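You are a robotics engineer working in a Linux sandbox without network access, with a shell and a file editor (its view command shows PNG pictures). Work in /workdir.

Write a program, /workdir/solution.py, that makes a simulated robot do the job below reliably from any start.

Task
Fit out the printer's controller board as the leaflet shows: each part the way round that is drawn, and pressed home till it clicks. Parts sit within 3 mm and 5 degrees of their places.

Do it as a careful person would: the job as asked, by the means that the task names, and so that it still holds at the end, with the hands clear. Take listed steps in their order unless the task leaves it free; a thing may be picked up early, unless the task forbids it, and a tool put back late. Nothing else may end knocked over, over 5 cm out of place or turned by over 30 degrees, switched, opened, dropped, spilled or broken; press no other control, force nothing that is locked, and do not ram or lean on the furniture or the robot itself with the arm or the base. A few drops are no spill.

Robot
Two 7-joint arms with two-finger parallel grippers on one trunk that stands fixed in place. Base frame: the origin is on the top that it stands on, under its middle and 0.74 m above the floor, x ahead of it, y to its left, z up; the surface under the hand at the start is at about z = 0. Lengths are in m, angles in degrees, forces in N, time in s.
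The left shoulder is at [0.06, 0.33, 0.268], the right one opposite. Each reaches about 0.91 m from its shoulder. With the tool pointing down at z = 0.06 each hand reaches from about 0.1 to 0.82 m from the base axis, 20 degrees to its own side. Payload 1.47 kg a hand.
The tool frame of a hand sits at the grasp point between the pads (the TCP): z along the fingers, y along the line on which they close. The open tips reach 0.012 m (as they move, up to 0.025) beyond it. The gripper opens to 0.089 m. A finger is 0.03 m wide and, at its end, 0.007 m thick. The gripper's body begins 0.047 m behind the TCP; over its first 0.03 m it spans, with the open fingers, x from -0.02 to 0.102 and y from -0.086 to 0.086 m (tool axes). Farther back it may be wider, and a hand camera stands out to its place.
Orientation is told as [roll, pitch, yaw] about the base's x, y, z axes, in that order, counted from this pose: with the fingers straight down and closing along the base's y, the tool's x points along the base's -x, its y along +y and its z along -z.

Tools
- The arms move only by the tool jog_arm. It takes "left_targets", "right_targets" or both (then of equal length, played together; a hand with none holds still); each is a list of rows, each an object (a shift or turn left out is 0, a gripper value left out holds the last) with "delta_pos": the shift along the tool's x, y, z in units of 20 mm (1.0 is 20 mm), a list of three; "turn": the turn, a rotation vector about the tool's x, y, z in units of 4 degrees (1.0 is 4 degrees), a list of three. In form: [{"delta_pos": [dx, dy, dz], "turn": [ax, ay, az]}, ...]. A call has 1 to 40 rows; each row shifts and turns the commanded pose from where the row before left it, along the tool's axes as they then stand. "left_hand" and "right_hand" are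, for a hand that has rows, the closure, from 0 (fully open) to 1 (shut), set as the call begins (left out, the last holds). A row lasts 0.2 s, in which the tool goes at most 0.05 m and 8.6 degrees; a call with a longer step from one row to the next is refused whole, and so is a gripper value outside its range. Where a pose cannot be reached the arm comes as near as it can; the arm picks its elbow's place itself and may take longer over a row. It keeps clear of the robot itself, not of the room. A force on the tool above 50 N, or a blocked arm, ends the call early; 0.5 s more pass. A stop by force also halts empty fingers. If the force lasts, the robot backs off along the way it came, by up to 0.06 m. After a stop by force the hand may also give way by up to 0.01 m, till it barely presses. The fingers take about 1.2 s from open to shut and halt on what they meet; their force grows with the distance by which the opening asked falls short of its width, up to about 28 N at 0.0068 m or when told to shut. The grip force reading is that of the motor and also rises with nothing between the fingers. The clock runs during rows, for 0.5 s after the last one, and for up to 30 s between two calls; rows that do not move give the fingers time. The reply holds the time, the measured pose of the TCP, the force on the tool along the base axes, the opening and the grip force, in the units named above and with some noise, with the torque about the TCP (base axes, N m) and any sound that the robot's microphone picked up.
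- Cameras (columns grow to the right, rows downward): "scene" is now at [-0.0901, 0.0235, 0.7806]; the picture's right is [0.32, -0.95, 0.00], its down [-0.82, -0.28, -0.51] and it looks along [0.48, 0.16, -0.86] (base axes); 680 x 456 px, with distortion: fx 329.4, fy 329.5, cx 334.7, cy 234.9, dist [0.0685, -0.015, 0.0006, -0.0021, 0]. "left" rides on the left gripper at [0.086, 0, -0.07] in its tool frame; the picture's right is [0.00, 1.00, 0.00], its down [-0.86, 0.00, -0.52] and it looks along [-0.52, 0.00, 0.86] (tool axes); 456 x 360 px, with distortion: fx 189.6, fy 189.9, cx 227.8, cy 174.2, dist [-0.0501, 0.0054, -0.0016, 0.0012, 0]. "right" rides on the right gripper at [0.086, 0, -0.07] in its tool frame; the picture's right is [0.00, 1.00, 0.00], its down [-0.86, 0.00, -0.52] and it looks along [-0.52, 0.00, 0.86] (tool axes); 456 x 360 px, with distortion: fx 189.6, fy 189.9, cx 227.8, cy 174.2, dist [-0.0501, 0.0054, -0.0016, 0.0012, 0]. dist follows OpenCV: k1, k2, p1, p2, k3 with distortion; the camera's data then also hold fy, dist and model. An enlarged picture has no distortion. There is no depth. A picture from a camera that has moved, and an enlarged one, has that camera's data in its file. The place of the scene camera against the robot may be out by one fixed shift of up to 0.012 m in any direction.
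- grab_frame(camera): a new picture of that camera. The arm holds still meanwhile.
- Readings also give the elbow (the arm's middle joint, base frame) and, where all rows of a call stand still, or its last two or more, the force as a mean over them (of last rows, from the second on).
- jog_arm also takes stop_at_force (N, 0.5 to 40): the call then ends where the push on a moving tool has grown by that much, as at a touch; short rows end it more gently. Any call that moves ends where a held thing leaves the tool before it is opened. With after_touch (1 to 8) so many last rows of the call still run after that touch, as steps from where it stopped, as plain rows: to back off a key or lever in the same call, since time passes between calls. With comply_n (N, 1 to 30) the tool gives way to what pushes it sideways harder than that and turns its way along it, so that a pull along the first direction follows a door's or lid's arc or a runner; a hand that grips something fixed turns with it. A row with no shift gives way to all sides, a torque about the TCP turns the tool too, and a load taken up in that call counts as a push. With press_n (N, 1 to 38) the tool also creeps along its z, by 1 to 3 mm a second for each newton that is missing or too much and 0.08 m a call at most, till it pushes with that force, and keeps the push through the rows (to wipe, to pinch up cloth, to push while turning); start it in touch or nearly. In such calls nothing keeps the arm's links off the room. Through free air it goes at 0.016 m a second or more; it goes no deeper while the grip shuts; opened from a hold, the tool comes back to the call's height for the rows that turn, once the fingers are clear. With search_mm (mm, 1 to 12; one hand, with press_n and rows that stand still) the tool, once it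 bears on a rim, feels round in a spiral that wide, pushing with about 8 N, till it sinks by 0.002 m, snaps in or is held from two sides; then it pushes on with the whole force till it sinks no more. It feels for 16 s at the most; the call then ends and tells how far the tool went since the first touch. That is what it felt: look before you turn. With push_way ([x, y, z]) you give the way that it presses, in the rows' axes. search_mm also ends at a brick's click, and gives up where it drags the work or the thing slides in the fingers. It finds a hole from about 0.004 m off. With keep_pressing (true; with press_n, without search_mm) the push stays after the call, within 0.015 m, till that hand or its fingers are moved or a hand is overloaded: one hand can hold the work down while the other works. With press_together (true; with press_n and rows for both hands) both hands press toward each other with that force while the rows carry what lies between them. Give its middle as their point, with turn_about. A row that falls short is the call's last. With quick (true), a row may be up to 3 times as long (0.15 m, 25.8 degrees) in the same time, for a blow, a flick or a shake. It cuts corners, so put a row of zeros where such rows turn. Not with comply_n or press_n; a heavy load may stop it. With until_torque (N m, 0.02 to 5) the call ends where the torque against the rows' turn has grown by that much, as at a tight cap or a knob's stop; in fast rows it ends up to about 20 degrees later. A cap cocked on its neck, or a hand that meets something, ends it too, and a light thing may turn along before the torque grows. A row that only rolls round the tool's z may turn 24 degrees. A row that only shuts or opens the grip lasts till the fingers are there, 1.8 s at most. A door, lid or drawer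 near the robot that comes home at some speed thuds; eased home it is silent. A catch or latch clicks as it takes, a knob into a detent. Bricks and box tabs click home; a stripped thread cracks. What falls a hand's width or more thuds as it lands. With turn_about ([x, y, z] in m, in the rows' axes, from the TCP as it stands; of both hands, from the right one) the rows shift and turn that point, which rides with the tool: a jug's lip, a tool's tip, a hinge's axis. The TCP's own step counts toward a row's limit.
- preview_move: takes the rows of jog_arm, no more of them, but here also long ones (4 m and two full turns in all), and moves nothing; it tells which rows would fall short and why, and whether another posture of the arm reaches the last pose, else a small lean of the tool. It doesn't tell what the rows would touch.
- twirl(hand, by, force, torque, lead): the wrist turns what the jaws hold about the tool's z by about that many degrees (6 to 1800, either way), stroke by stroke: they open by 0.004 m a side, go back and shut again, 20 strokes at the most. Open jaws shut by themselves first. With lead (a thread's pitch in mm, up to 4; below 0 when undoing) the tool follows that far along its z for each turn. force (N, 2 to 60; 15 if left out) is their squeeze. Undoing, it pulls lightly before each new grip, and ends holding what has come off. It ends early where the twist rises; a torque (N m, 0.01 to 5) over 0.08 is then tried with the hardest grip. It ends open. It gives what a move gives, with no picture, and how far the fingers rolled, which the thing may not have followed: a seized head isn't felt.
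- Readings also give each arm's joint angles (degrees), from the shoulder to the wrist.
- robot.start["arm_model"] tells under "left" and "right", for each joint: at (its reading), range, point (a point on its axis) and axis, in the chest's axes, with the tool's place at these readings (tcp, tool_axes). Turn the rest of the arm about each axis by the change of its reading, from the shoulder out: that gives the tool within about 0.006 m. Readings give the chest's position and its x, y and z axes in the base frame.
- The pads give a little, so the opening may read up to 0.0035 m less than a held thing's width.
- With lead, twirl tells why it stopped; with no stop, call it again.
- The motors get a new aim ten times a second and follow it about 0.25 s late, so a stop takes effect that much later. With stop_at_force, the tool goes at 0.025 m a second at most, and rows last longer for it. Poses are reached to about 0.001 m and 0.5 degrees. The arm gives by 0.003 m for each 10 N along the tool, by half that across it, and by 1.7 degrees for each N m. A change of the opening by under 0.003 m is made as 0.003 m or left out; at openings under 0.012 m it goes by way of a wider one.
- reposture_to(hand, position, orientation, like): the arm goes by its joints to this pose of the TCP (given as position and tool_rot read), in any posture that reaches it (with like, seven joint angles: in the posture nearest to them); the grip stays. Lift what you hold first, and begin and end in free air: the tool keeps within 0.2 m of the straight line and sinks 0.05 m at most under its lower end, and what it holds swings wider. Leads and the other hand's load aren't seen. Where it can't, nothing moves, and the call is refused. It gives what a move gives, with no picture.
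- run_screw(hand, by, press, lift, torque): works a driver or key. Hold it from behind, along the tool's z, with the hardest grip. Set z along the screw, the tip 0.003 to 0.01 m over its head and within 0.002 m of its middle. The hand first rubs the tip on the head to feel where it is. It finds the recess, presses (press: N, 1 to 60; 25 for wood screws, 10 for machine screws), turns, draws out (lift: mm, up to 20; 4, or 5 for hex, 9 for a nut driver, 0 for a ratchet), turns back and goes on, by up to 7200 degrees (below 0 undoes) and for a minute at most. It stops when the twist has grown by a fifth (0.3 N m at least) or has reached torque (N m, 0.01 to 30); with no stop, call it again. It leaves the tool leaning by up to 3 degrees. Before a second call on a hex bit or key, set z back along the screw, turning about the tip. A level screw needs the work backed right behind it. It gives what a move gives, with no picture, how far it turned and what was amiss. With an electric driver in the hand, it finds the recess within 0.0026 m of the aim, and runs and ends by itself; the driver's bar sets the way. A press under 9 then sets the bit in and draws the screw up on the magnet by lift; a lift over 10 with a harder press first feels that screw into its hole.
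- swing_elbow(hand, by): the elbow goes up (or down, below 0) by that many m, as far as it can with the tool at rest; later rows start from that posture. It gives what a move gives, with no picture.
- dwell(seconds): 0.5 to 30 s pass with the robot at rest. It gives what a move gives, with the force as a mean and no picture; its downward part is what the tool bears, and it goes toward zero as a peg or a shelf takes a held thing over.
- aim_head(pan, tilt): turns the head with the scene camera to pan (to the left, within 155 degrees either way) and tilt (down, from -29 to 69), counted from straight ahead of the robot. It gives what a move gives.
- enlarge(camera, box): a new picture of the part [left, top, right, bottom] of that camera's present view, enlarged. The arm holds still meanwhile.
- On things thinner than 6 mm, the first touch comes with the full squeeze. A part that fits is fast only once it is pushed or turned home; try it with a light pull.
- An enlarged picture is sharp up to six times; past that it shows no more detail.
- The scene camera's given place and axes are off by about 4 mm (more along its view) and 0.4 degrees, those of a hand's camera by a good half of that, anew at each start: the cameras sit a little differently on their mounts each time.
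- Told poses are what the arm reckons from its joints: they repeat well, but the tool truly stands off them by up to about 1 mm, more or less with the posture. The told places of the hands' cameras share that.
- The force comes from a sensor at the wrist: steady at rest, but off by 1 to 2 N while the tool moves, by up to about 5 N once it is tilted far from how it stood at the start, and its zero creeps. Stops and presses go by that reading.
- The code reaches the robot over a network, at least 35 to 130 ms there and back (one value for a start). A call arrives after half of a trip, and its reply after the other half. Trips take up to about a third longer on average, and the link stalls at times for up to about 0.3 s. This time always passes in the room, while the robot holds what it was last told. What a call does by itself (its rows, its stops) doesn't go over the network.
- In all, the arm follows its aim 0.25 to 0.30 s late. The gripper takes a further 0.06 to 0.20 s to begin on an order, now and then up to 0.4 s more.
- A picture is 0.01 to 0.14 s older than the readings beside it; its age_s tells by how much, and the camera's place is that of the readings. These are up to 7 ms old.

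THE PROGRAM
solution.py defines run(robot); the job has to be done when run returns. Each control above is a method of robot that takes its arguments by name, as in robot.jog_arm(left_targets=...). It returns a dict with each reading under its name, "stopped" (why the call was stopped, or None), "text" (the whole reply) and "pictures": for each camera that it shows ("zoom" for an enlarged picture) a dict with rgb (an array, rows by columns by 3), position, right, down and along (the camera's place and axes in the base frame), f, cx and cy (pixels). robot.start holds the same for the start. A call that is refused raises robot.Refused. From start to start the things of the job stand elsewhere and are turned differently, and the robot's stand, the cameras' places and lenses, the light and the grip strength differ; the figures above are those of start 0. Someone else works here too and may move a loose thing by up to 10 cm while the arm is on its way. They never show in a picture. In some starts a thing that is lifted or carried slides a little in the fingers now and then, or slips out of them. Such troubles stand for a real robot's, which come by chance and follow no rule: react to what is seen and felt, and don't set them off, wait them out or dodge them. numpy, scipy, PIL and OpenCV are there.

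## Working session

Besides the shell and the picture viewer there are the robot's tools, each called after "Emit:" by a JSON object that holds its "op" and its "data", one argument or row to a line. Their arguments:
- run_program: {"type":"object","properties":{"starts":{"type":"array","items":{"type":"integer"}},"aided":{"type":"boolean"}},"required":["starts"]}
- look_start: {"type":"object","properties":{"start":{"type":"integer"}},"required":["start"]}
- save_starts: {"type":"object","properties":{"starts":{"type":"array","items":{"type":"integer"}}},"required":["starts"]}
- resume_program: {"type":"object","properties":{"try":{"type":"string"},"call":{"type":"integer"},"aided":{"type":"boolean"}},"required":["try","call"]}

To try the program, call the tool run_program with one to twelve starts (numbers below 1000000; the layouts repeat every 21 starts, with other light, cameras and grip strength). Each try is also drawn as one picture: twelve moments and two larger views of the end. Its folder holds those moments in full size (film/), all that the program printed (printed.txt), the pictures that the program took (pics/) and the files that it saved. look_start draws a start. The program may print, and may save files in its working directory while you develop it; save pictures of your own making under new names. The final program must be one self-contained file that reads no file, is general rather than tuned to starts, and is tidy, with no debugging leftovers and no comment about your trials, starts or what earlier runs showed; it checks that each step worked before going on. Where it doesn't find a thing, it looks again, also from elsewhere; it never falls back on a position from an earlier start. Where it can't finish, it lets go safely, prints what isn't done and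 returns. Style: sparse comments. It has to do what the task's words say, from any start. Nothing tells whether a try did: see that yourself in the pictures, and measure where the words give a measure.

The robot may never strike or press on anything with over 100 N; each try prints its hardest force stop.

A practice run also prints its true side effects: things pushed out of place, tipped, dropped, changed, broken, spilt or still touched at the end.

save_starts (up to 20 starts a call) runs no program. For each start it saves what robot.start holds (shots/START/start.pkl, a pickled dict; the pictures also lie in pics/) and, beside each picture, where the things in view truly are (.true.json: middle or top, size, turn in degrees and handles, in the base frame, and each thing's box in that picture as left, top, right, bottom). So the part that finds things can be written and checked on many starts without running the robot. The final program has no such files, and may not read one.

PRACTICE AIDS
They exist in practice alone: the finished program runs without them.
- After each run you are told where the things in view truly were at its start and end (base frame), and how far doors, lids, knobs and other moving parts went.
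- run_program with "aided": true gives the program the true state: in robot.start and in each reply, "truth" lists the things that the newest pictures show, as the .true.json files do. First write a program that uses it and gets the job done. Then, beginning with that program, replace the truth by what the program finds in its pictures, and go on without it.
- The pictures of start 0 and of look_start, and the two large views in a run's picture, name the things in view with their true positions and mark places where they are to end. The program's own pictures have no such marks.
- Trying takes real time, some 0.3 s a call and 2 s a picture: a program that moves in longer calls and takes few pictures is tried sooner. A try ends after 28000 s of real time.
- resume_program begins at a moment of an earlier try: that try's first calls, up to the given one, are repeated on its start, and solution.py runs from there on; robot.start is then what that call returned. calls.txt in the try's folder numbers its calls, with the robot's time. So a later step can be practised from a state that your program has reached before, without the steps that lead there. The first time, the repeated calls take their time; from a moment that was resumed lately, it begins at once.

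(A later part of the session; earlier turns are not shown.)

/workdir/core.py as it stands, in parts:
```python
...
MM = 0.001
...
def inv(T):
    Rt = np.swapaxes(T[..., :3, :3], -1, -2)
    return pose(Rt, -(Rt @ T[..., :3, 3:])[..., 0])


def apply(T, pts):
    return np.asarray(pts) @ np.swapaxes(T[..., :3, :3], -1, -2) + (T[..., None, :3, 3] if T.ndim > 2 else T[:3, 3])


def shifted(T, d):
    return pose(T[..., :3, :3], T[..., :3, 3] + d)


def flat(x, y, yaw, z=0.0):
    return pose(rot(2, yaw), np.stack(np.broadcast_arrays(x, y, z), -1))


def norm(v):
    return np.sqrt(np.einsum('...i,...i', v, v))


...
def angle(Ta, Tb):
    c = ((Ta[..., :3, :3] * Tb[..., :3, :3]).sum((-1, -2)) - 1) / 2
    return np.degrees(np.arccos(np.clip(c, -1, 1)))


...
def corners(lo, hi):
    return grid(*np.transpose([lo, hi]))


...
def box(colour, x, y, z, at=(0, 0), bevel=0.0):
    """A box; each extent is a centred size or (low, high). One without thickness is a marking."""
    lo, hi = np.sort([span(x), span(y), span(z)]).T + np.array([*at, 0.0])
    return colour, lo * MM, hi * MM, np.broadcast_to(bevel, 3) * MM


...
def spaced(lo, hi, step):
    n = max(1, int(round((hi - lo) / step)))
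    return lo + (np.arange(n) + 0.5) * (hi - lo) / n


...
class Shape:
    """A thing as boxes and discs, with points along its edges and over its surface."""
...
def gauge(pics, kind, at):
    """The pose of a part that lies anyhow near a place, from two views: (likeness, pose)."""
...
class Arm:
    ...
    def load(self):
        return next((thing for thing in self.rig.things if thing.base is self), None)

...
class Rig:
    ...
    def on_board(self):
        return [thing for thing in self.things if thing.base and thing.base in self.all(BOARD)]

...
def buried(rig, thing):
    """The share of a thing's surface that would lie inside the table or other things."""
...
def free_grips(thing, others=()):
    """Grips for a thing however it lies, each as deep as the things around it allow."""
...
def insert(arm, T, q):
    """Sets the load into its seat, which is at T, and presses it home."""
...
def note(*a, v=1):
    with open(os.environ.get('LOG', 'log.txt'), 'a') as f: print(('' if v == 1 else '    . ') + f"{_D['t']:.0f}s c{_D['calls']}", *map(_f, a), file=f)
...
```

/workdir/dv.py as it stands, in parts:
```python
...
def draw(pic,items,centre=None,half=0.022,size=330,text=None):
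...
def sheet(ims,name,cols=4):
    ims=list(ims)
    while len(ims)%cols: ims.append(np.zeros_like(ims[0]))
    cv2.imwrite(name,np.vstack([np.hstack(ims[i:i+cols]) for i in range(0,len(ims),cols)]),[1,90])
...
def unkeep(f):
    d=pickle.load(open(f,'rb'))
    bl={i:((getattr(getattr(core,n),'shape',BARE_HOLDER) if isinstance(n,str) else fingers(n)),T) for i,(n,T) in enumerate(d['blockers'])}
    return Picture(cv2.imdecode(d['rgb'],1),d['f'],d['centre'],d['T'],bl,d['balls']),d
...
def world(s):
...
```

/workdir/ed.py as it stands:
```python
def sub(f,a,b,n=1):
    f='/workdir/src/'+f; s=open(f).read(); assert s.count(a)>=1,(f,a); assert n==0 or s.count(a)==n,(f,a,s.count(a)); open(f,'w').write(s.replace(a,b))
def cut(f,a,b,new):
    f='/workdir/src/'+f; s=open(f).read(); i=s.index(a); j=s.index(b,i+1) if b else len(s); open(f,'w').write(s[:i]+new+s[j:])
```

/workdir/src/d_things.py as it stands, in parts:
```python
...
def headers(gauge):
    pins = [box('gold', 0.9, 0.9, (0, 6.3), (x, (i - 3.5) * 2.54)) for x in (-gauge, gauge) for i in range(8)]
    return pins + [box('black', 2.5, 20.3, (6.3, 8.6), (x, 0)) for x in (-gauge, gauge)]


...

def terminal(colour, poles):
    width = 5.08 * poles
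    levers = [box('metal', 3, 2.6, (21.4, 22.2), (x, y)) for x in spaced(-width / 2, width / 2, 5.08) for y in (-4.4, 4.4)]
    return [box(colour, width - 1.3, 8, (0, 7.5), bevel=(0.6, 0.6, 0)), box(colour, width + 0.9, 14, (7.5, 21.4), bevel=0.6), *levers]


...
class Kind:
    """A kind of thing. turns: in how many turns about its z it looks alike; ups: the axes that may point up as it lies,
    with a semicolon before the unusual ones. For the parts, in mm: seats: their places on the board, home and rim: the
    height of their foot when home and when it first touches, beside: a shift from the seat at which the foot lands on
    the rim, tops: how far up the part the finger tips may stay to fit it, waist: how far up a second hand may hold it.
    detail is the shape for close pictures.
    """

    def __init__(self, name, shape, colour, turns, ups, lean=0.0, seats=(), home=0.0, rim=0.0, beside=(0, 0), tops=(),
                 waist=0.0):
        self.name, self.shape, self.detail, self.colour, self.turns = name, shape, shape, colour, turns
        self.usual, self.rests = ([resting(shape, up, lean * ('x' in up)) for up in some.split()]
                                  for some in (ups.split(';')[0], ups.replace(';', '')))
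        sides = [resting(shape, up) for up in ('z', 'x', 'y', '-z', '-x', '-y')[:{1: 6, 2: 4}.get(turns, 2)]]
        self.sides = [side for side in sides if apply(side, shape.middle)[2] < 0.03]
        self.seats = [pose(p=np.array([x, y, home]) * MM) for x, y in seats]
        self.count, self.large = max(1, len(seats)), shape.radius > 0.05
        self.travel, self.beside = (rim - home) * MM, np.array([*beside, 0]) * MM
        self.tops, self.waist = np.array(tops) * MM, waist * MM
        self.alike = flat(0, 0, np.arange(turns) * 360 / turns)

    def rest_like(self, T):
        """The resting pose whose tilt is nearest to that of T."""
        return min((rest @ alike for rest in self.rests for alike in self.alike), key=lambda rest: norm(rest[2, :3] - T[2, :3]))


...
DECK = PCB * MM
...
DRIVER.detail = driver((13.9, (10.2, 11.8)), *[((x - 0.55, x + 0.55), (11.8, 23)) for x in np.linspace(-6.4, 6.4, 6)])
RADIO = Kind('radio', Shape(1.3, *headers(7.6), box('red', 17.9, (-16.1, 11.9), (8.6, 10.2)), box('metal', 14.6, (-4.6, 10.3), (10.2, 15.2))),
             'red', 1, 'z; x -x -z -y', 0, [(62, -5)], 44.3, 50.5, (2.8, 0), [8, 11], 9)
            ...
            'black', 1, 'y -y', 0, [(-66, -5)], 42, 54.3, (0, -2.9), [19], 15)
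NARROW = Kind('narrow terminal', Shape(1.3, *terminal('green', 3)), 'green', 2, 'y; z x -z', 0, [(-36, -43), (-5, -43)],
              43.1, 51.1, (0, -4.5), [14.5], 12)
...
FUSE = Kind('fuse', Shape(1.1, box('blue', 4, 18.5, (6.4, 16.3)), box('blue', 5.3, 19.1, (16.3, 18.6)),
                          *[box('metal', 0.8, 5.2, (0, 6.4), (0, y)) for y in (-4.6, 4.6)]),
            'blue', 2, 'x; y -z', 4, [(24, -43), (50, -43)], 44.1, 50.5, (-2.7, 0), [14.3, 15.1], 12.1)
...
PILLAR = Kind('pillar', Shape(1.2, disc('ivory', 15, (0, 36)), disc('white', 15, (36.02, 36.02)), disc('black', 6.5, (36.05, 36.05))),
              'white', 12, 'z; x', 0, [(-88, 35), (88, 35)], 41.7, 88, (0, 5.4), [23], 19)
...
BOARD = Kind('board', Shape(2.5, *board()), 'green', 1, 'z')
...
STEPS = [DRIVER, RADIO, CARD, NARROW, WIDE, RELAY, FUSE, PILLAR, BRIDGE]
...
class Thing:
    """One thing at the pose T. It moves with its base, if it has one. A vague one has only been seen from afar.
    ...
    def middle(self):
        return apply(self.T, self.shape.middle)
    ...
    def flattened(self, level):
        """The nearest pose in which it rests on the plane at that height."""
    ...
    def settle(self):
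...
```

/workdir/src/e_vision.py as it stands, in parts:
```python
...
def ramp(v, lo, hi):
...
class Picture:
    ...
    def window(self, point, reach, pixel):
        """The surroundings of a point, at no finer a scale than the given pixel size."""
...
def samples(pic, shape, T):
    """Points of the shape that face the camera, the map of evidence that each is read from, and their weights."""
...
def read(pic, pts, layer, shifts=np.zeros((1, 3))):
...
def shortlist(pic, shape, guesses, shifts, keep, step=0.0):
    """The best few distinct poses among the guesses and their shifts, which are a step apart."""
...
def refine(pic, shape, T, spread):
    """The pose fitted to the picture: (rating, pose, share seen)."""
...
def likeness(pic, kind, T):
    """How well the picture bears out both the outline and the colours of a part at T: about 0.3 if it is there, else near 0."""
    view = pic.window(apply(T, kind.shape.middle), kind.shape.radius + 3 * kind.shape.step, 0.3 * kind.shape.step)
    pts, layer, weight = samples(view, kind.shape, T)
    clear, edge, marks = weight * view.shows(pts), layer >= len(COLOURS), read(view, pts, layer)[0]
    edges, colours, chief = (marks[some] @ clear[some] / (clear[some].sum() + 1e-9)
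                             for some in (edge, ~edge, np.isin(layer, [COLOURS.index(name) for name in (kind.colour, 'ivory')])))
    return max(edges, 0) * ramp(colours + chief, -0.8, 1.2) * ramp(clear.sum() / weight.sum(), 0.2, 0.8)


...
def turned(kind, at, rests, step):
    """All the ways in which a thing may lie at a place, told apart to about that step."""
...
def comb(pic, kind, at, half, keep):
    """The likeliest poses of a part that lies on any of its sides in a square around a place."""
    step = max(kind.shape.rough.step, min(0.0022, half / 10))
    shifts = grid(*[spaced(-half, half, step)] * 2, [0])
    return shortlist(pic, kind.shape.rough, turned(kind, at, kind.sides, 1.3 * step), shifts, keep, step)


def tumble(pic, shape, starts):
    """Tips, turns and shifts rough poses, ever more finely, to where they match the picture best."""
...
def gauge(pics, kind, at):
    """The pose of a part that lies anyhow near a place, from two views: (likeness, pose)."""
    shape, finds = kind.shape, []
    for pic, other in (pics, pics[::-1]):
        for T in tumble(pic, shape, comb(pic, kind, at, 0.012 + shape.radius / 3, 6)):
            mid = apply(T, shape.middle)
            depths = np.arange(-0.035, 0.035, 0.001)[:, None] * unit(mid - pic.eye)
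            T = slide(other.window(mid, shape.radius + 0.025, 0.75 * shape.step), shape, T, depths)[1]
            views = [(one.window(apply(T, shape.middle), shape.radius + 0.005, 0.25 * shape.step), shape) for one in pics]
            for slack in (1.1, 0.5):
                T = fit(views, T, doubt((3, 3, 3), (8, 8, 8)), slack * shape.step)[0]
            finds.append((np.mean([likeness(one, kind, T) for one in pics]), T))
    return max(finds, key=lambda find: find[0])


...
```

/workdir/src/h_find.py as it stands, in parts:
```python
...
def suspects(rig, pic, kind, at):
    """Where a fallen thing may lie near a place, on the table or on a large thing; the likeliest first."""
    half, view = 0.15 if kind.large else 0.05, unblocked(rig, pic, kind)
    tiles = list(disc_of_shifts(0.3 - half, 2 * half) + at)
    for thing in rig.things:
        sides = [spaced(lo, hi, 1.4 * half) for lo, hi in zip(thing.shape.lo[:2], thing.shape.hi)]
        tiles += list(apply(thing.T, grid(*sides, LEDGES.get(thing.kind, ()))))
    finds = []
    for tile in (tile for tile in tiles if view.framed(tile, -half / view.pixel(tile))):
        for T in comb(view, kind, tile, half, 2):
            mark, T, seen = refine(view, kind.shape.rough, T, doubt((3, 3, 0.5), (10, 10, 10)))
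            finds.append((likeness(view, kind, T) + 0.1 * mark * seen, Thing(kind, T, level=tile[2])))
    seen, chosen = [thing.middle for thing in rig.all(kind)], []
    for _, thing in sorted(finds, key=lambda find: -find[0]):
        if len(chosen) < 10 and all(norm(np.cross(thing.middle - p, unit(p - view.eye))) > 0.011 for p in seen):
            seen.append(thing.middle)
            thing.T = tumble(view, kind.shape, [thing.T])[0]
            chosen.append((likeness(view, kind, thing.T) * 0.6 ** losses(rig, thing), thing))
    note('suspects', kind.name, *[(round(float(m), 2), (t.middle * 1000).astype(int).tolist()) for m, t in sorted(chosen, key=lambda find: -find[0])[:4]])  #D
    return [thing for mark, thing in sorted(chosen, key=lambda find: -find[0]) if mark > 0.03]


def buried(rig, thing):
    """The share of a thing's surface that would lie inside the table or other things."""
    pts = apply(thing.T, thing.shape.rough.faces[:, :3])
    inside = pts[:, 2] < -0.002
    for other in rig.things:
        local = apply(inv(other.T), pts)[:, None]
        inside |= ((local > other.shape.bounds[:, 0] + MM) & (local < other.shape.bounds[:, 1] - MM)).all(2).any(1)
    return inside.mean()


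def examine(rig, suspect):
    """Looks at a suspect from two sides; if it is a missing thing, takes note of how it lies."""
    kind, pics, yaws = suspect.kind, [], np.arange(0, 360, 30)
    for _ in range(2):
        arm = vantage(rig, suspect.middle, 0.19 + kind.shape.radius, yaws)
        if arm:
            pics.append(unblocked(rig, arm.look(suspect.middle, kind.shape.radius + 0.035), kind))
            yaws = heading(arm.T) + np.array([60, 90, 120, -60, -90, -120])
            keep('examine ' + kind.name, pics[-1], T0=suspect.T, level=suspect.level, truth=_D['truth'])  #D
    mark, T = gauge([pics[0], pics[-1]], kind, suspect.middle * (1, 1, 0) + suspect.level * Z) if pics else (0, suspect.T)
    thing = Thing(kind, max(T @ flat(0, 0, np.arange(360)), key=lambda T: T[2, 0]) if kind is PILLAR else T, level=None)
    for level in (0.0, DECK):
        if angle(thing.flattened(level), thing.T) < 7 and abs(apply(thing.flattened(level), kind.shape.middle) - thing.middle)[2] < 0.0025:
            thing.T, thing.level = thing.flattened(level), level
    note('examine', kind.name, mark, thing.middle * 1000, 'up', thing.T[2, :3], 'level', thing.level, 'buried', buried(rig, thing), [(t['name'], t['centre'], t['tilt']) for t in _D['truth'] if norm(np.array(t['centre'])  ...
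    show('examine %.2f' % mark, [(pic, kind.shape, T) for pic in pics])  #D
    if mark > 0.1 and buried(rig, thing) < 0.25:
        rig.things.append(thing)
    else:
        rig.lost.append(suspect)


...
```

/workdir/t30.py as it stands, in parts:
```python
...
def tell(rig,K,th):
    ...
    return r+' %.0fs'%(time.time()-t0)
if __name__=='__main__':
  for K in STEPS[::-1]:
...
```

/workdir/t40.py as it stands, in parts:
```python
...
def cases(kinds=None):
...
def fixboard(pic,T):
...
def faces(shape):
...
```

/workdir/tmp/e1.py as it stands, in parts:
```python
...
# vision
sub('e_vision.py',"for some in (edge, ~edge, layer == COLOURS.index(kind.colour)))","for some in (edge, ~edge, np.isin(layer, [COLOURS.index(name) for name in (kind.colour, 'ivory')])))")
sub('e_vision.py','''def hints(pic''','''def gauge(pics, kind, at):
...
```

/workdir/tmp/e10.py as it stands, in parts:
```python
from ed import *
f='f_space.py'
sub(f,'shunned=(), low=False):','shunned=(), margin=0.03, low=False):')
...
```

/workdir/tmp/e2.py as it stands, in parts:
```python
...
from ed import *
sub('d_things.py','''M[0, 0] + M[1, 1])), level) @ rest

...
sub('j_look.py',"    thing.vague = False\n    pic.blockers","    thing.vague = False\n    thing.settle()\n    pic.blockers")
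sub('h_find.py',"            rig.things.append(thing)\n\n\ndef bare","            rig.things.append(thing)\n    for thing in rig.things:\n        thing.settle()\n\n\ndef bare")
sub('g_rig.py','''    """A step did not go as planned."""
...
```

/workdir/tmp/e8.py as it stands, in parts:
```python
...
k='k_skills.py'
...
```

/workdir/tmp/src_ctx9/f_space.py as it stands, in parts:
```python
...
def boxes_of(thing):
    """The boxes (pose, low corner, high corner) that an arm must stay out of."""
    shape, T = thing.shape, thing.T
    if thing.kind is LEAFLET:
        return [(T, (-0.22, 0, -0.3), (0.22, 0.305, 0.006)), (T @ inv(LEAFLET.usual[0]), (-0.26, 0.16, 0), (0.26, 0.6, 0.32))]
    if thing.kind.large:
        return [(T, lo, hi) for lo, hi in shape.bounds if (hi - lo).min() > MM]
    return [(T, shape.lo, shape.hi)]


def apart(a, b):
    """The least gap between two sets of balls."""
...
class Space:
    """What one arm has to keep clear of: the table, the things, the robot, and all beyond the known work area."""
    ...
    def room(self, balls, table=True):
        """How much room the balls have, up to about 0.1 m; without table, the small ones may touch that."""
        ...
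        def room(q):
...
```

```bash
cd /workdir && cat > t45.py <<'E'
import sys
A=sys.argv[1:]; sys.argv=sys.argv[:1]
from t42 import cases,fixboard
from dv import *
from t30 import tell
ims=[]
for f,kind,B,C in cases(A[1:]):
    if not (B and C): continue
    s=int(f.split("/")[1][9:]); tag=f'{s}_{kind.name.split()[0]}'
    (a,d),(b,_)=unkeep(B[0]),unkeep(C[0]); c=d['c']
    t=time.time()
    if not os.path.exists(f'tmp/bd_{tag}.pkl'): pickle.dump(fixboard(unkeep(f)[0],d['board'])[0],open(f'tmp/bd_{tag}.pkl','wb'))
    board=pickle.load(open(f'tmp/bd_{tag}.pkl','rb')); t=time.time()
    for p in (a,b): p.blockers={k:(sh,board if sh is BOARD.shape else T) for k,(sh,T) in p.blockers.items()}
    m,T=gauge([a,b],kind,c*(1,1,0)+(DECK*Z if c[2]>DECK else 0)); t=time.time()-t
    rig=world(s)
    for x in rig.arms: x.aim=x.T
    rig.extent=rig.area; rig.board.T=board
    rig.things=[x for x in rig.things if x.kind.large or norm(x.middle-c)>0.035]
    thing = Thing(kind, max(T @ flat(0, 0, np.arange(360)), key=lambda T: T[2, 0]) if kind is PILLAR else T, level=None)
    for level in (0.0, DECK):
        if angle(thing.flattened(level), thing.T) < 7 and abs(apply(thing.flattened(level), kind.shape.middle) - thing.middle)[2] < 0.0025:
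            thing.T, thing.level = thing.flattened(level), level
    bu=buried(rig,thing); rig.things.append(thing)
    pickle.dump((board,thing.T,thing.level,m),open(f'tmp/g_{tag}.pkl','wb'))
    tr=min(d['mine'],key=lambda t:norm(np.array(t['centre'])-c))
    print(tag,'%.2f'%m,'z%.0f'%(c[2]*1000),np.round((thing.middle-c)*1000).astype(int),'tilt',round(np.degrees(np.arccos(T[2,2]))),tr['tilt'],'lv',thing.level,'bu%.2f'%bu,'%.0fs'%t,tell(rig,kind,thing),flush=True)
    ims+=[draw(p,[(kind.shape,T)],c,0.027,215,tag[:9]+' %.2f'%m) for p in (a,b)]
sheet(ims,A[0],8)
E
export OMP_NUM_THREADS=1; (timeout 560 python t45.py tmp/a.jpg card fuse radio > tmp/o1.txt 2>&1 &  timeout 560 python t45.py tmp/b.jpg narrow wide relay > tmp/o2.txt 2>&1; wait); cat tmp/o1.txt tmp/o2.txt
```

```text
[ 0.31 -0.19  0.  ]
0_card 0.06 z1 [ 1 -1  1] tilt 92 90 lv None bu0.00 4s lay up=[0 1 0] 2->10 w32.0 c1.1 d4.0 1s
0_radio 0.23 z50 [ 1 -1  0] tilt 169 180 lv None bu0.00 6s LAY up=[ 0  0 -1] 11->1 w28.0 c2.7 d10.8 1s
1_card 0.03 z54 [  4 -12  -6] tilt 119 90 lv None bu0.29 3s NONE(0) 3s
1_radio 0.14 z60 [2 0 1] tilt 172 167 lv None bu0.00 6s LAY up=[ 0  0 -1] 1->8 w28.0 c1.2 d14.9 1s
10_radio 0.15 z50 [ 1  0 -3] tilt 171 180 lv None bu0.00 5s lay up=[ 0 -1  0] 46->40 w17.9 c5.5 d15.5 1s
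10_card 0.42 z43 [ 0  0 -1] tilt 88 90 lv 0.0414 bu0.00 4s NONE(0) 0s
10_fuse 0.45 z44 [0 0 0] tilt 87 86 lv 0.0414 bu0.00 3s NONE(0) 0s
13_card 0.30 z1 [1 0 0] tilt 89 90 lv 0.0 bu0.00 4s direct w24.0 c2.3 d1.8 0s
13_fuse 0.28 z45 [-1  0 -1] tilt 91 92 lv 0.0414 bu0.00 3s lay up=[1 0 0] 0->0 w18.5 c2.2 d3.6 1s
15_radio 0.01 z51 [11  6 -1] tilt 109 107 lv None bu0.12 5s LAY up=[ 0 -1  0] 2->19 w17.9 c1.7 d13.4 13s
15_fuse 0.39 z44 [1 1 0] tilt 91 86 lv 0.0414 bu0.00 2s lay up=[1 0 0] 0->0 w19.1 c2.1 d2.1 1s
15_card 0.43 z1 [0 0 0] tilt 92 90 lv 0.0 bu0.00 3s lay up=[ 0 -1  0] 0->0 w24.0 c1.7 d1.8 0s
17_card 0.37 z43 [ 0  0 -1] tilt 86 90 lv 0.0414 bu0.00 2s NONE(0) 0s
17_radio 0.03 z56 [ 1 -2  2] tilt 113 62 lv None bu0.00 4s lay up=[ 0 -1  0] 6->23 w17.9 c0.7 d22.6 1s
2_card 0.33 z1 [1 1 0] tilt 90 90 lv 0.0 bu0.00 3s direct w24.0 c2.1 d1.8 0s
2_fuse 0.40 z44 [0 0 0] tilt 86 86 lv 0.0414 bu0.00 2s lay up=[1 0 0] 0->0 w19.1 c1.2 d3.6 1s
2_radio 0.16 z52 [ 1  0 -2] tilt 170 167 lv None bu0.01 4s lay up=[ 0 -1  0] 30->40 w17.9 c3.7 d18.6 1s
3_fuse 0.33 z45 [-1 -1 -1] tilt 91 91 lv 0.0414 bu0.00 2s lay up=[1 0 0] 0->0 w19.1 c0.8 d5.1 1s
3_radio 0.08 z51 [-9  3  0] tilt 91 107 lv None bu0.04 4s lay up=[ 0 -1  0] 1->40 w15.2 c1.4 d15.5 3s
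4_radio 0.27 z50 [ 1  1 -4] tilt 176 180 lv None bu0.00 6s lay up=[ 0 -1  0] 45->40 w17.9 c4.7 d13.6 1s
4_fuse 0.29 z44 [1 1 0] tilt 89 86 lv 0.0414 bu0.00 3s lay up=[1 0 0] 16->16 w12.2 c2.6 d2.8 2s
4_card 0.44 z43 [ 0  1 -1] tilt 89 90 lv 0.0414 bu0.00 4s NONE(0) 0s
5_card 0.23 z54 [ 0  1 -1] tilt 91 90 lv None bu0.00 4s lay up=[0 1 0] 45->40 w32.0 c4.5 d5.7 2s
5_fuse 0.41 z2 [1 1 0] tilt 85 86 lv 0.0 bu0.00 3s direct w18.5 c3.6 d5.1 1s
7_radio 0.08 z53 [ 0  0 -8] tilt 128 144 lv None bu0.00 6s LAY up=[ 0  0 -1] 2->40 w17.9 c3.0 d8.2 2s
7_fuse 0.36 z44 [0 1 0] tilt 90 86 lv 0.0414 bu0.00 2s lay up=[1 0 0] 0->0 w19.1 c2.1 d2.1 1s
8_card 0.41 z1 [ 1  1 -5] tilt 95 90 lv None bu0.95 4s NONE(0) 0s
8_fuse 0.41 z2 [0 0 0] tilt 88 86 lv 0.0 bu0.00 3s lay up=[1 0 0] 16->16 w12.2 c2.6 d2.8 2s
8_radio 0.03 z53 [ 1 -6 -4] tilt 107 48 lv None bu0.00 5s lay up=[0 0 1] 45->42 w17.9 c6.4 d11.2 2s
[ 0.31 -0.19  0.  ]
0_narrow 0.28 z8 [1 0 0] tilt 91 90 lv 0.0 bu0.00 3s direct w14.0 c2.5 d13.0 0s
0_wide 0.32 z62 [1 0 1] tilt 180 180 lv None bu0.00 3s lay up=[1 0 0] 30->40 w14.0 c2.3 d18.0 1s
0_relay 0.44 z8 [ 0  0 -1] tilt 91 90 lv 0.0 bu0.00 4s direct w23.0 c2.0 d12.0 0s
1_wide 0.36 z7 [0 0 0] tilt 91 90 lv 0.0 bu0.00 4s lay up=[0 1 0] 0->0 w31.4 c1.5 d11.2 1s
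1_relay 0.44 z54 [ 0  0 -2] tilt 89 90 lv None bu0.00 3s lay up=[1 0 0] 1->23 w31.0 c0.4 d19.3 2s
1_narrow 0.41 z49 [ 1  1 -1] tilt 94 90 lv 0.0414 bu0.00 3s lay up=[0 1 0] 0->0 w16.1 c0.6 d11.2 1s
10_wide 0.33 z53 [ 0 -1  0] tilt 67 66 lv None bu0.00 4s lay up=[0 1 0] 23->16 w22.2 c2.4 d15.6 2s
10_narrow 0.37 z53 [0 0 0] tilt 179 180 lv 0.0414 bu0.00 3s lay up=[-1  0  0] 30->40 w14.0 c4.0 d11.2 2s
10_relay 0.51 z56 [0 1 1] tilt 58 58 lv None bu0.00 4s lay up=[0 0 1] 14->40 w23.0 c1.7 d19.6 2s
13_narrow 0.33 z50 [ 0  0 -1] tilt 90 90 lv 0.0414 bu0.00 3s lay up=[1 0 0] 0->0 w14.0 c0.1 d13.0 1s
13_relay 0.38 z54 [ 1  0 -1] tilt 90 90 lv 0.0414 bu0.00 3s lay up=[0 1 0] 0->0 w15.3 c0.0 d19.5 1s
13_wide 0.34 z11 [-1  3  4] tilt 2 0 lv None bu0.00 4s lay up=[0 0 1] 15->15 w31.4 c1.3 d15.2 2s
15_narrow 0.25 z7 [1 0 0] tilt 89 90 lv 0.0 bu0.00 3s direct w16.1 c2.3 d11.2 0s
15_wide 0.32 z49 [-1  1 -1] tilt 90 90 lv 0.0414 bu0.01 4s lay up=[0 1 0] 0->0 w31.4 c0.6 d11.2 1s
15_relay 0.41 z54 [ 0  1 -2] tilt 63 61 lv None bu0.05 3s lay up=[1 0 0] 0->27 w23.0 c1.2 d13.8 1s
17_narrow 0.21 z7 [0 1 0] tilt 91 90 lv 0.0 bu0.00 3s direct w16.1 c2.4 d11.2 0s
17_relay 0.48 z50 [ 1  0 -1] tilt 92 90 lv 0.0414 bu0.00 2s lay up=[1 0 0] 0->0 w23.0 c0.7 d12.0 1s
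17_wide 0.31 z7 [4 2 4] tilt 90 90 lv None bu0.00 3s lay up=[0 1 0] 0->0 w22.2 c0.6 d11.3 1s
2_narrow 0.40 z49 [ 1  0 -1] tilt 87 90 lv 0.0414 bu0.00 2s lay up=[0 1 0] 0->0 w14.1 c1.7 d9.7 1s
2_relay 0.43 z55 [ 1  1 -3] tilt 99 97 lv None bu0.01 3s lay up=[0 1 0] 2->9 w15.3 c1.2 d13.1 1s
2_wide 0.23 z7 [ 3  1 -3] tilt 92 90 lv None bu0.15 4s lay up=[0 1 0] 30->29 w22.2 c3.3 d8.2 2s
3_wide 0.36 z49 [-2  1 -1] tilt 89 90 lv 0.0414 bu0.00 4s lay up=[0 1 0] 0->0 w29.2 c2.1 d11.2 1s
3_relay 0.36 z58 [1 0 1] tilt 86 90 lv None bu0.00 4s lay up=[1 0 0] 0->4 w23.0 c0.1 d13.2 1s
3_narrow 0.06 z7 [16  8 29] tilt 94 90 lv None bu0.00 3s lay up=[0 1 0] 3->4 w16.1 c0.4 d12.8 2s
4_relay 0.40 z55 [ 0  1 -3] tilt 91 90 lv None bu0.01 4s lay up=[1 0 0] 1->30 w31.0 c1.4 d13.6 2s
4_narrow 0.39 z49 [1 1 3] tilt 90 90 lv None bu0.00 3s lay up=[0 1 0] 0->2 w22.2 c1.3 d11.6 1s
4_wide 0.41 z49 [ 0  0 -1] tilt 91 90 lv 0.0414 bu0.00 3s lay up=[0 1 0] 0->0 w22.2 c1.2 d11.2 1s
5_wide 0.39 z58 [ 0 -1 -1] tilt 91 90 lv 0.0414 bu0.00 3s lay up=[1 0 0] 0->0 w14.0 c0.3 d17.6 1s
5_narrow 0.42 z8 [0 1 0] tilt 90 90 lv 0.0 bu0.00 2s direct w14.0 c2.8 d13.0 0s
5_relay 0.26 z54 [ 0  1 -1] tilt 90 90 lv 0.0414 bu0.00 3s lay up=[0 1 0] 0->0 w15.3 c0.7 d13.5 1s
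7_narrow 0.17 z54 [ 0  2 -6] tilt 108 116 lv None bu0.00 3s lay up=[0 1 0] 16->19 w16.1 c2.6 d9.9 2s
7_relay 0.32 z54 [-1  0 -1] tilt 89 90 lv 0.0414 bu0.00 4s lay up=[0 1 0] 15->15 w31.0 c1.3 d18.4 2s
7_wide 0.40 z52 [-1 -1 -2] tilt 75 77 lv None bu0.00 4s lay up=[0 1 0] 15->9 w22.2 c2.1 d13.1 2s
8_relay 0.33 z56 [ 0  0 -1] tilt 118 119 lv None bu0.00 4s lay up=[1 0 0] 0->28 w23.0 c0.7 d22.0 2s
8_narrow 0.43 z53 [ 1  0 -1] tilt 91 90 lv None bu0.00 4s lay up=[-1  0  0] 1->40 w22.2 c1.6 d10.5 3s
8_wide 0.34 z7 [1 0 0] tilt 90 90 lv 0.0 bu0.00 5s direct w31.4 c3.0 d11.2 1s
```

View /workdir/tmp/a.jpg

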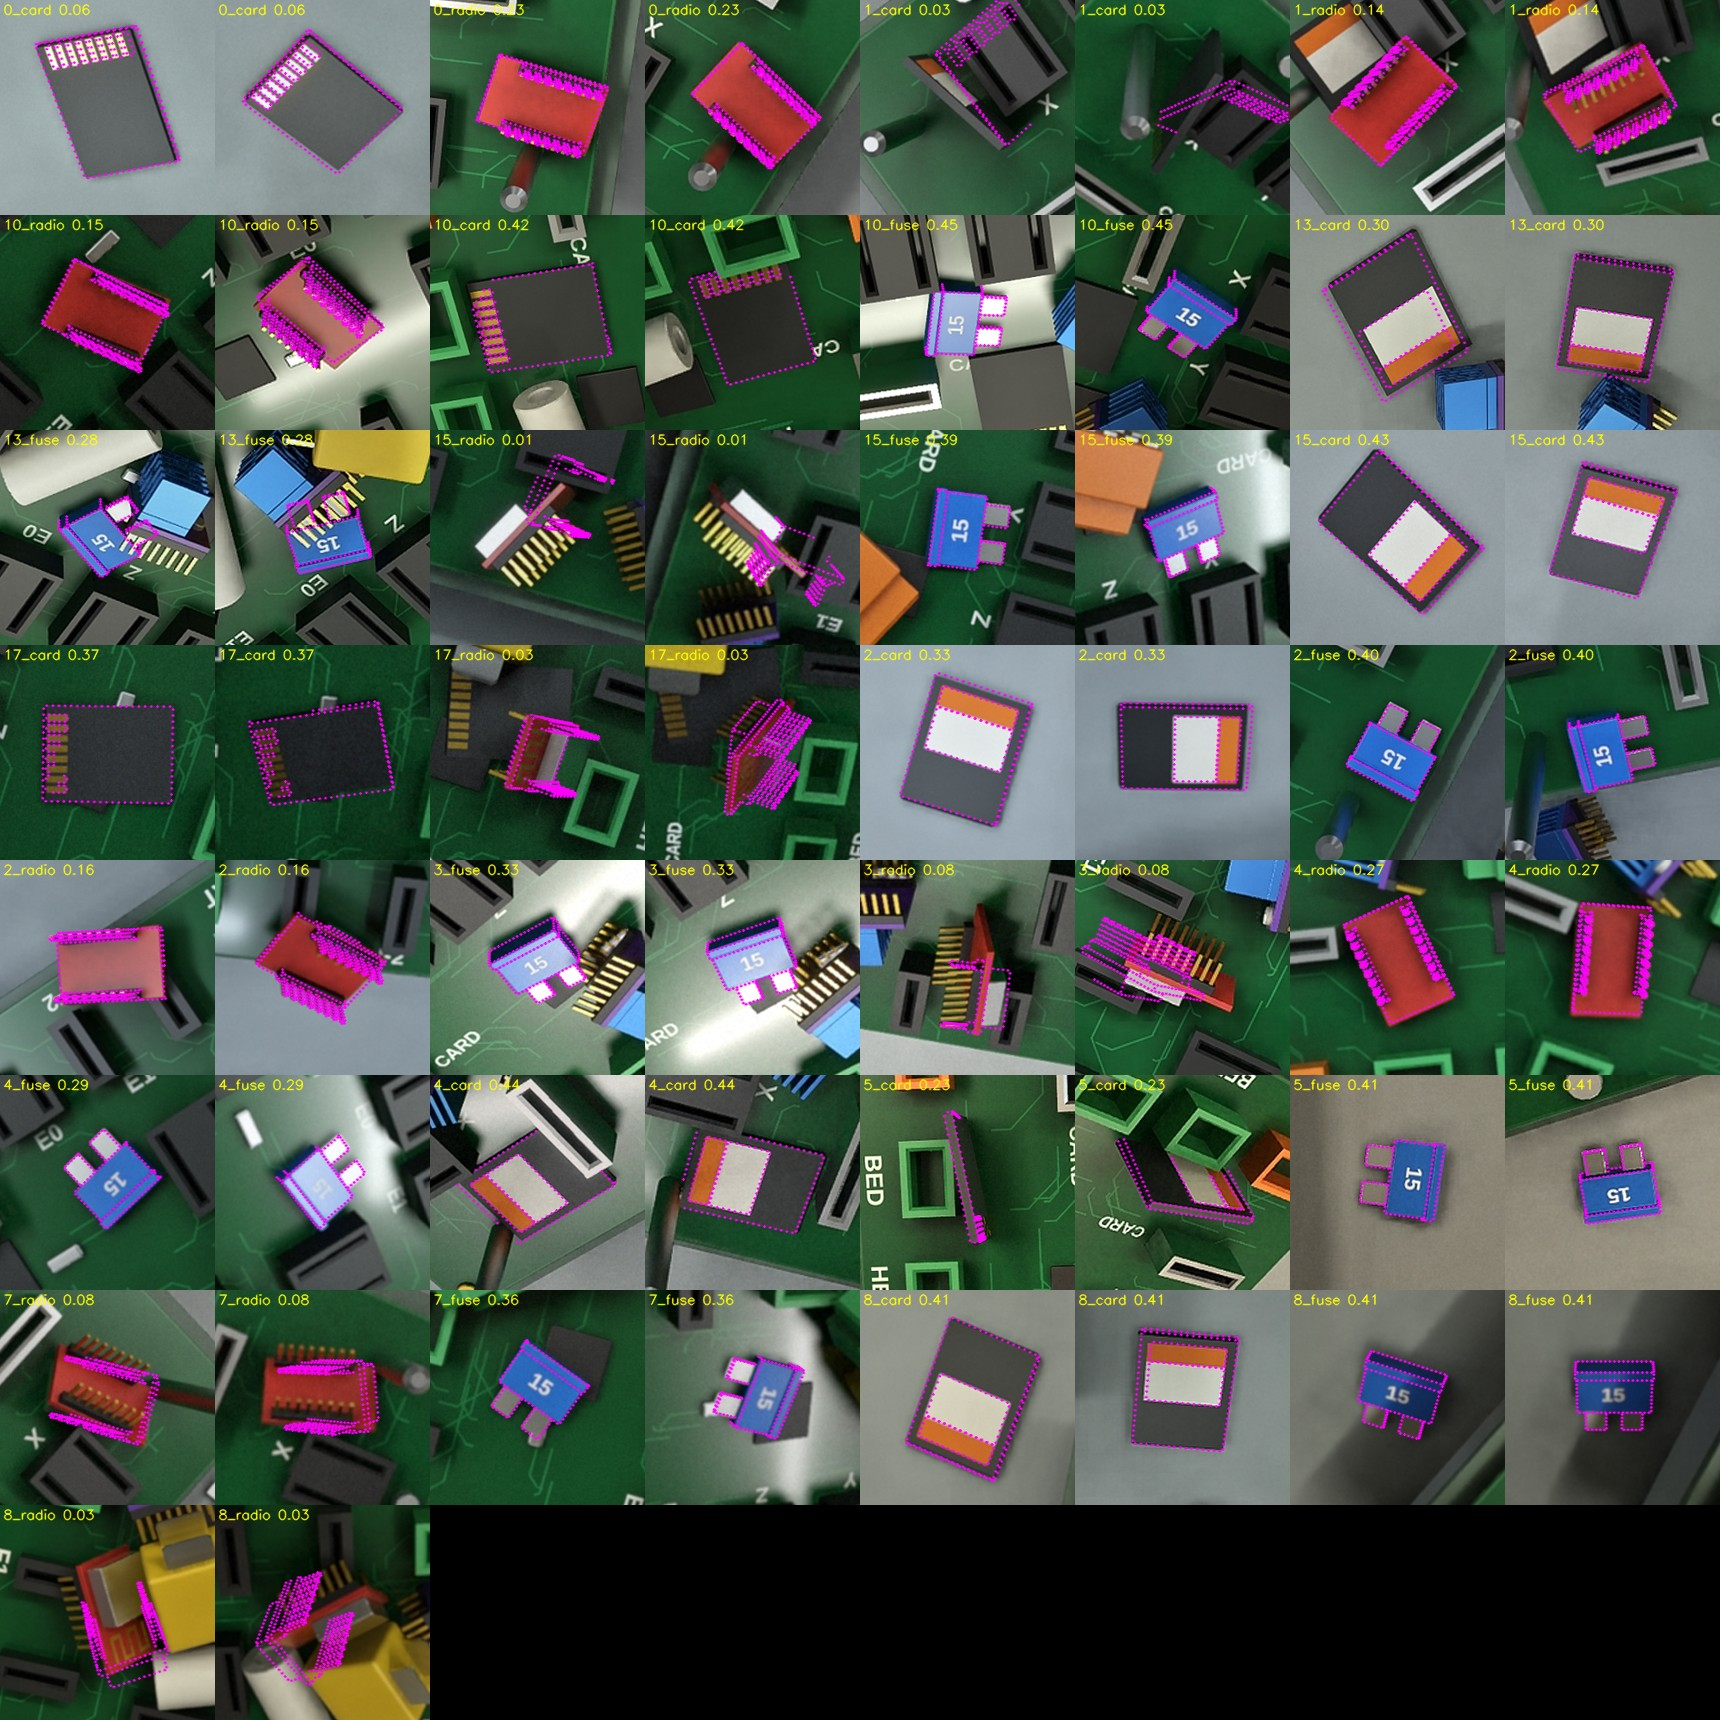

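```bash
cd /workdir && cat > tmp/e3.py <<'E'
import sys; sys.path.insert(0,'/workdir')
from ed import *
cut('d_things.py',"RADIO = Kind","NARROW = Kind",'''RADIO = Kind('radio', Shape(1.3, *radio()), 'red', 1, 'z; x -x -z -y', -17, [(62, -5)], 44.3, 50.5, (2.8, 0), [8, 11], 9)
RADIO.bulk = Shape(1.3, *radio()[16:])
CARD = Kind('card', Shape(1.5, *card(*[(x - 0.85, x + 0.85) for x in spaced(-10.2, 10.2, 2.55)])), 'black', 1, 'y -y', 0,
            [(-66, -5)], 42, 54.3, (0, -2.9), [19], 15)
CARD.bulk = Shape(1.5, *card(19.6))
''')
sub('d_things.py','''def terminal(''','''def radio():
    return [*headers(7.6), box('red', 17.9, (-16.1, 11.9), (8.6, 10.2)), box('metal', 14.6, (-4.6, 10.3), (10.2, 15.2))]


def card(*contacts):
    label = [box(colour, 19, (-1.07, -1.07), z) for colour, z in (('white', (13.2, 24.1)), ('orange', (24.1, 29.4)))]
    return [box('black', 24, 2.1, (0, 32)), *label, *[box('gold', x, (1.07, 1.07), (0.7, 6)) for x in contacts]]


def terminal(''')
sub('d_things.py',"    detail is the shape for close pictures.\n","    detail is the shape for close pictures, bulk the one for finding it among others.\n")
sub('d_things.py',"        self.name, self.shape, self.detail, self.colour, self.turns = name, shape, shape, colour, turns\n","        self.name, self.colour, self.turns = name, colour, turns\n        self.shape = self.detail = self.bulk = shape\n")
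cut('e_vision.py',"    view = pic.window(apply(T, kind.shape.middle)","    clear, edge, marks",'''    shape = kind.bulk
    view = pic.window(apply(T, shape.middle), shape.radius + 3 * shape.step, 0.3 * shape.step)
    pts, layer, weight = samples(view, shape, T)
''')
sub('e_vision.py',"ramp(colours + chief, -0.8, 1.2)","ramp(colours + chief, -1.4, 1.2)")
sub('e_vision.py',"step = max(kind.shape.rough.step, min(","step = max(kind.bulk.rough.step, min(")
sub('e_vision.py',"shortlist(pic, kind.shape.rough, turned(kind, at, kind.sides","shortlist(pic, kind.bulk.rough, turned(kind, at, kind.sides")
sub('e_vision.py',"    shape, finds = kind.shape, []\n","    shape, finds = kind.bulk, []\n")
sub('e_vision.py',"0.012 + shape.radius / 3, 6)","0.012 + shape.radius / 3, 8)")
sub('h_find.py',"refine(view, kind.shape.rough, T","refine(view, kind.bulk.rough, T")
sub('h_find.py',"tumble(view, kind.shape, ","tumble(view, kind.bulk, ")
sub('f_space.py',"        return [(T, lo, hi) for lo, hi in shape.bounds if (hi - lo).min() > MM]","        # The finger tips may come down to the board's face.\n        return [(T, lo, hi - 0.0015 * Z * np.isclose(hi[2], DECK)) for lo, hi in shape.bounds if (hi - lo).min() > MM]")
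cut('h_find.py',"    thing = Thing(kind, max(T @","    note('examine'","    thing = fallen(kind, T)\n")
sub('h_find.py','def buried','''def fallen(kind, T):
    """A thing that was measured at T, put flat on the table or the board if it nearly is."""
    thing = Thing(kind, max(T @ flat(0, 0, np.arange(360)), key=lambda T: T[2, 0]) if kind is PILLAR else T, level=None)
    ground = DECK * (thing.middle[2] > DECK and not kind.large)
    rest = thing.flattened(ground)
    if angle(rest, thing.T) < 7 and thing.middle[2] < apply(rest, kind.shape.middle)[2] + 0.004:
        return Thing(kind, rest, level=ground)
    return Thing(kind, shifted(T, max(ground - apply(T, kind.shape.edges[:, :3])[:, 2].min(), 0) * Z * (ground == 0)), level=None)


def buried''')
sub('h_find.py',"inside the table or other things","inside other things")
sub('h_find.py',"    inside = pts[:, 2] < -0.002\n","    inside = np.zeros(len(pts), bool)\n")
E
python tmp/e3.py; python - <<'E'
s=open('/workdir/t45.py').read()
i=s.index("    thing = Thing(kind, max"); j=s.index("    bu=buried")
s=s[:i]+"    rig.board.settle(); thing=fallen(kind,T)\n"+s[j:]
open('/workdir/t45.py','w').write(s)
E
python build.py; export OMP_NUM_THREADS=1; (timeout 560 python t45.py tmp/a.jpg radio > tmp/o1.txt 2>&1 &  timeout 560 python t45.py tmp/b.jpg card fuse > tmp/o2.txt 2>&1; wait); cat tmp/o1.txt tmp/o2.txt
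```

```text
[ 0.31 -0.19  0.  ]
0_radio 0.31 z50 [ 1  0 -1] tilt 173 180 lv 0.0414 bu0.00 5s lay up=[1 0 0] 15->40 w28.0 c2.9 d10.6 2s
1_radio 0.29 z60 [ 2  1 -1] tilt 161 167 lv None bu0.00 5s lay up=[1 0 0] 10->40 w28.0 c2.1 d14.1 1s
10_radio 0.36 z50 [ 1  1 -1] tilt 179 180 lv 0.0414 bu0.00 3s lay up=[1 0 0] 15->40 w18.7 c3.2 d5.9 1s
15_radio 0.19 z51 [-1  3  3] tilt 98 107 lv None bu0.00 3s LAY up=[-1  0  0] 8->18 w15.2 c1.5 d17.8 47s
17_radio 0.27 z56 [0 0 0] tilt 61 62 lv None bu0.00 3s lay up=[ 0 -1  0] 8->29 w17.9 c0.8 d21.5 1s
2_radio 0.28 z52 [ 1  0 -3] tilt 169 167 lv None bu0.02 3s lay up=[ 0 -1  0] 30->40 w17.9 c3.6 d17.5 2s
3_radio 0.20 z51 [-1 -3 -5] tilt 84 107 lv None bu0.01 5s lay up=[1 0 0] 6->18 w10.2 c3.4 d3.3 2s
4_radio 0.24 z50 [ 0  1 -1] tilt 174 180 lv 0.0414 bu0.00 5s lay up=[-1  0  0] 15->40 w18.7 c3.2 d5.9 1s
7_radio 0.27 z53 [ 0  1 -2] tilt 145 144 lv None bu0.00 5s lay up=[1 0 0] 1->38 w28.0 c3.8 d10.5 1s
8_radio 0.18 z53 [ 1  0 -2] tilt 52 48 lv None bu0.00 3s lay up=[0 0 1] 3->40 w28.0 c1.8 d17.8 1s
[ 0.31 -0.19  0.  ]
0_card 0.17 z1 [ 1 -1  0] tilt 92 90 lv 0.0 bu0.00 3s direct w24.0 c2.5 d1.8 0s
1_card 0.05 z54 [  5 -11 -10] tilt 76 90 lv None bu0.19 3s lay up=[0 1 0] 20->40 w32.0 c4.2 d2.9 1s
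10_card 0.39 z43 [ 1  0 -1] tilt 90 90 lv 0.0414 bu0.00 3s NONE(0) 0s
10_fuse 0.45 z44 [0 0 0] tilt 87 86 lv 0.0414 bu0.00 3s NONE(0) 0s
13_card 0.30 z1 [1 0 0] tilt 89 90 lv 0.0 bu0.00 3s direct w24.0 c2.3 d1.8 0s
13_fuse 0.28 z45 [-1  0 -1] tilt 91 92 lv 0.0414 bu0.00 3s lay up=[1 0 0] 15->15 w18.5 c3.4 d6.4 1s
15_fuse 0.39 z44 [1 1 0] tilt 91 86 lv 0.0414 bu0.00 4s lay up=[1 0 0] 0->0 w19.1 c2.1 d2.1 2s
15_card 0.43 z1 [0 0 0] tilt 92 90 lv 0.0 bu0.00 5s lay up=[ 0 -1  0] 0->0 w24.0 c1.7 d1.8 1s
17_card 0.39 z43 [ 0  0 -1] tilt 90 90 lv 0.0414 bu0.01 4s NONE(0) 0s
2_card 0.34 z1 [1 1 0] tilt 90 90 lv 0.0 bu0.00 3s direct w24.0 c2.1 d1.8 0s
2_fuse 0.40 z44 [0 0 0] tilt 86 86 lv 0.0414 bu0.00 3s lay up=[1 0 0] 0->0 w19.1 c0.8 d5.1 1s
3_fuse 0.34 z45 [-1 -1 -1] tilt 91 91 lv 0.0414 bu0.01 3s lay up=[1 0 0] 0->0 w19.1 c0.8 d5.1 1s
4_fuse 0.30 z44 [ 1  1 -3] tilt 89 86 lv None bu0.00 3s lay up=[1 0 0] 15->14 w12.2 c3.3 d3.1 1s
4_card 0.44 z43 [ 0  1 -1] tilt 89 90 lv 0.0414 bu0.00 4s NONE(0) 0s
5_card 0.25 z54 [ 0  1 -4] tilt 90 90 lv None bu0.00 3s lay up=[0 1 0] 30->41 w32.0 c3.1 d9.4 1s
5_fuse 0.41 z2 [1 1 0] tilt 85 86 lv 0.0 bu0.00 3s direct w18.5 c3.3 d5.1 1s
7_fuse 0.36 z44 [ 0  1 -2] tilt 99 86 lv None bu0.01 3s lay up=[1 0 0] 6->13 w19.1 c3.2 d3.4 1s
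8_card 0.41 z1 [1 1 0] tilt 95 90 lv 0.0 bu0.00 3s lay up=[ 0 -1  0] 0->0 w32.0 c1.7 d1.8 0s
8_fuse 0.41 z2 [1 0 0] tilt 88 86 lv 0.0 bu0.00 3s lay up=[1 0 0] 16->16 w12.2 c2.6 d2.8 1s
```

```bash
cd /workdir && cat > tmp/e4.py <<'E'
import sys; sys.path.insert(0,'/workdir')
from ed import *
cut('f_space.py',"    if thing.kind.large:\n        # The finger","    return [(T, shape.lo","""    if thing.kind.large:
        return [(T, lo, hi) for lo, hi in shape.bounds if (hi - lo).min() > MM and not -MM < hi[2] - DECK < 0.003] + [PLATEAU]
""")
E
python - <<'E'
import sys; sys.path.insert(0,'/workdir')
from ed import *
cut('f_space.py',"    if thing.kind.large:\n        # The finger","    return [(T, shape.lo","""    if thing.kind.large:
        boxes = shape.bounds[np.ptp(shape.bounds, axis=1).min(1) > MM]
        # The finger tips may come down to the board's face.
        boxes[np.abs(boxes[:, 1, 2] - DECK) < 0.003, :, 2] = DECK - 0.003, DECK - 0.0015
        return [(T, lo, hi) for lo, hi in boxes]
""")
E
python build.py; cat > t46.py <<'E'
import sys
A=sys.argv[1:]; sys.argv=sys.argv[:1]
from dv import *
from t30 import tell
rig=world(3)
for x in rig.arms: x.aim=x.T
rig.extent=rig.area; rig.board.settle(); base=[t for t in rig.things if t.kind.large]
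rng=np.random.default_rng(1)
def draw_map(things,th,ok):
    im=np.full((150,240,3),255,np.uint8)
    for t in things+[th]:
        for T,lo,hi in boxes_of(t):
            P=apply(inv(rig.board.T)@T,corners(lo,hi))[:,:2]*1000*(1,-1)+(120,75)
            cv2.polylines(im,[cv2.convexHull(np.int32(P))],True,((0,150,0) if ok else (0,0,255)) if t is th else (90,90,90))
    return im
def place_on(K):
    while 1:
        th=Thing(K,rig.board.T@flat(rng.uniform(-.1,.1),rng.uniform(-.06,.06),rng.uniform(0,360),DECK)@K.rests[rng.integers(len(K.usual))],level=DECK)
        sp=Space('left',rig.things,np.zeros((0,4)),[th.middle]); p=apply(th.T,np.vstack([th.shape.faces[:,:3],th.shape.edges[:,:3]]))
        if sp.room(np.c_[p,np.zeros(len(p))],False)>0.0002: return th
def fill_up(K):
    rig.things=base+[Thing(k,rig.board.T@s,rig.board) for k in STEPS[:STEPS.index(K)] for s in k.seats]
if __name__=='__main__':
  ims=[]
  for K in (CARD,FUSE,NARROW,PILLAR):
    fill_up(K); n=0
    for i in range(16):
        th=place_on(K); g=free_grips(th,rig.things); n+=bool(g); ims.append(draw_map(rig.things[:0]+[rig.board]+rig.on_board(),th,bool(g)))
    print(K.name,n,'of 16',flush=True)
  sheet(ims,'tmp/a.jpg',8)
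E
OMP_NUM_THREADS=1 timeout 550 python t46.py
```

```text
[ 0.31 -0.19  0.  ]
card 9 of 16
fuse 11 of 16
narrow terminal 16 of 16
pillar 16 of 16
```

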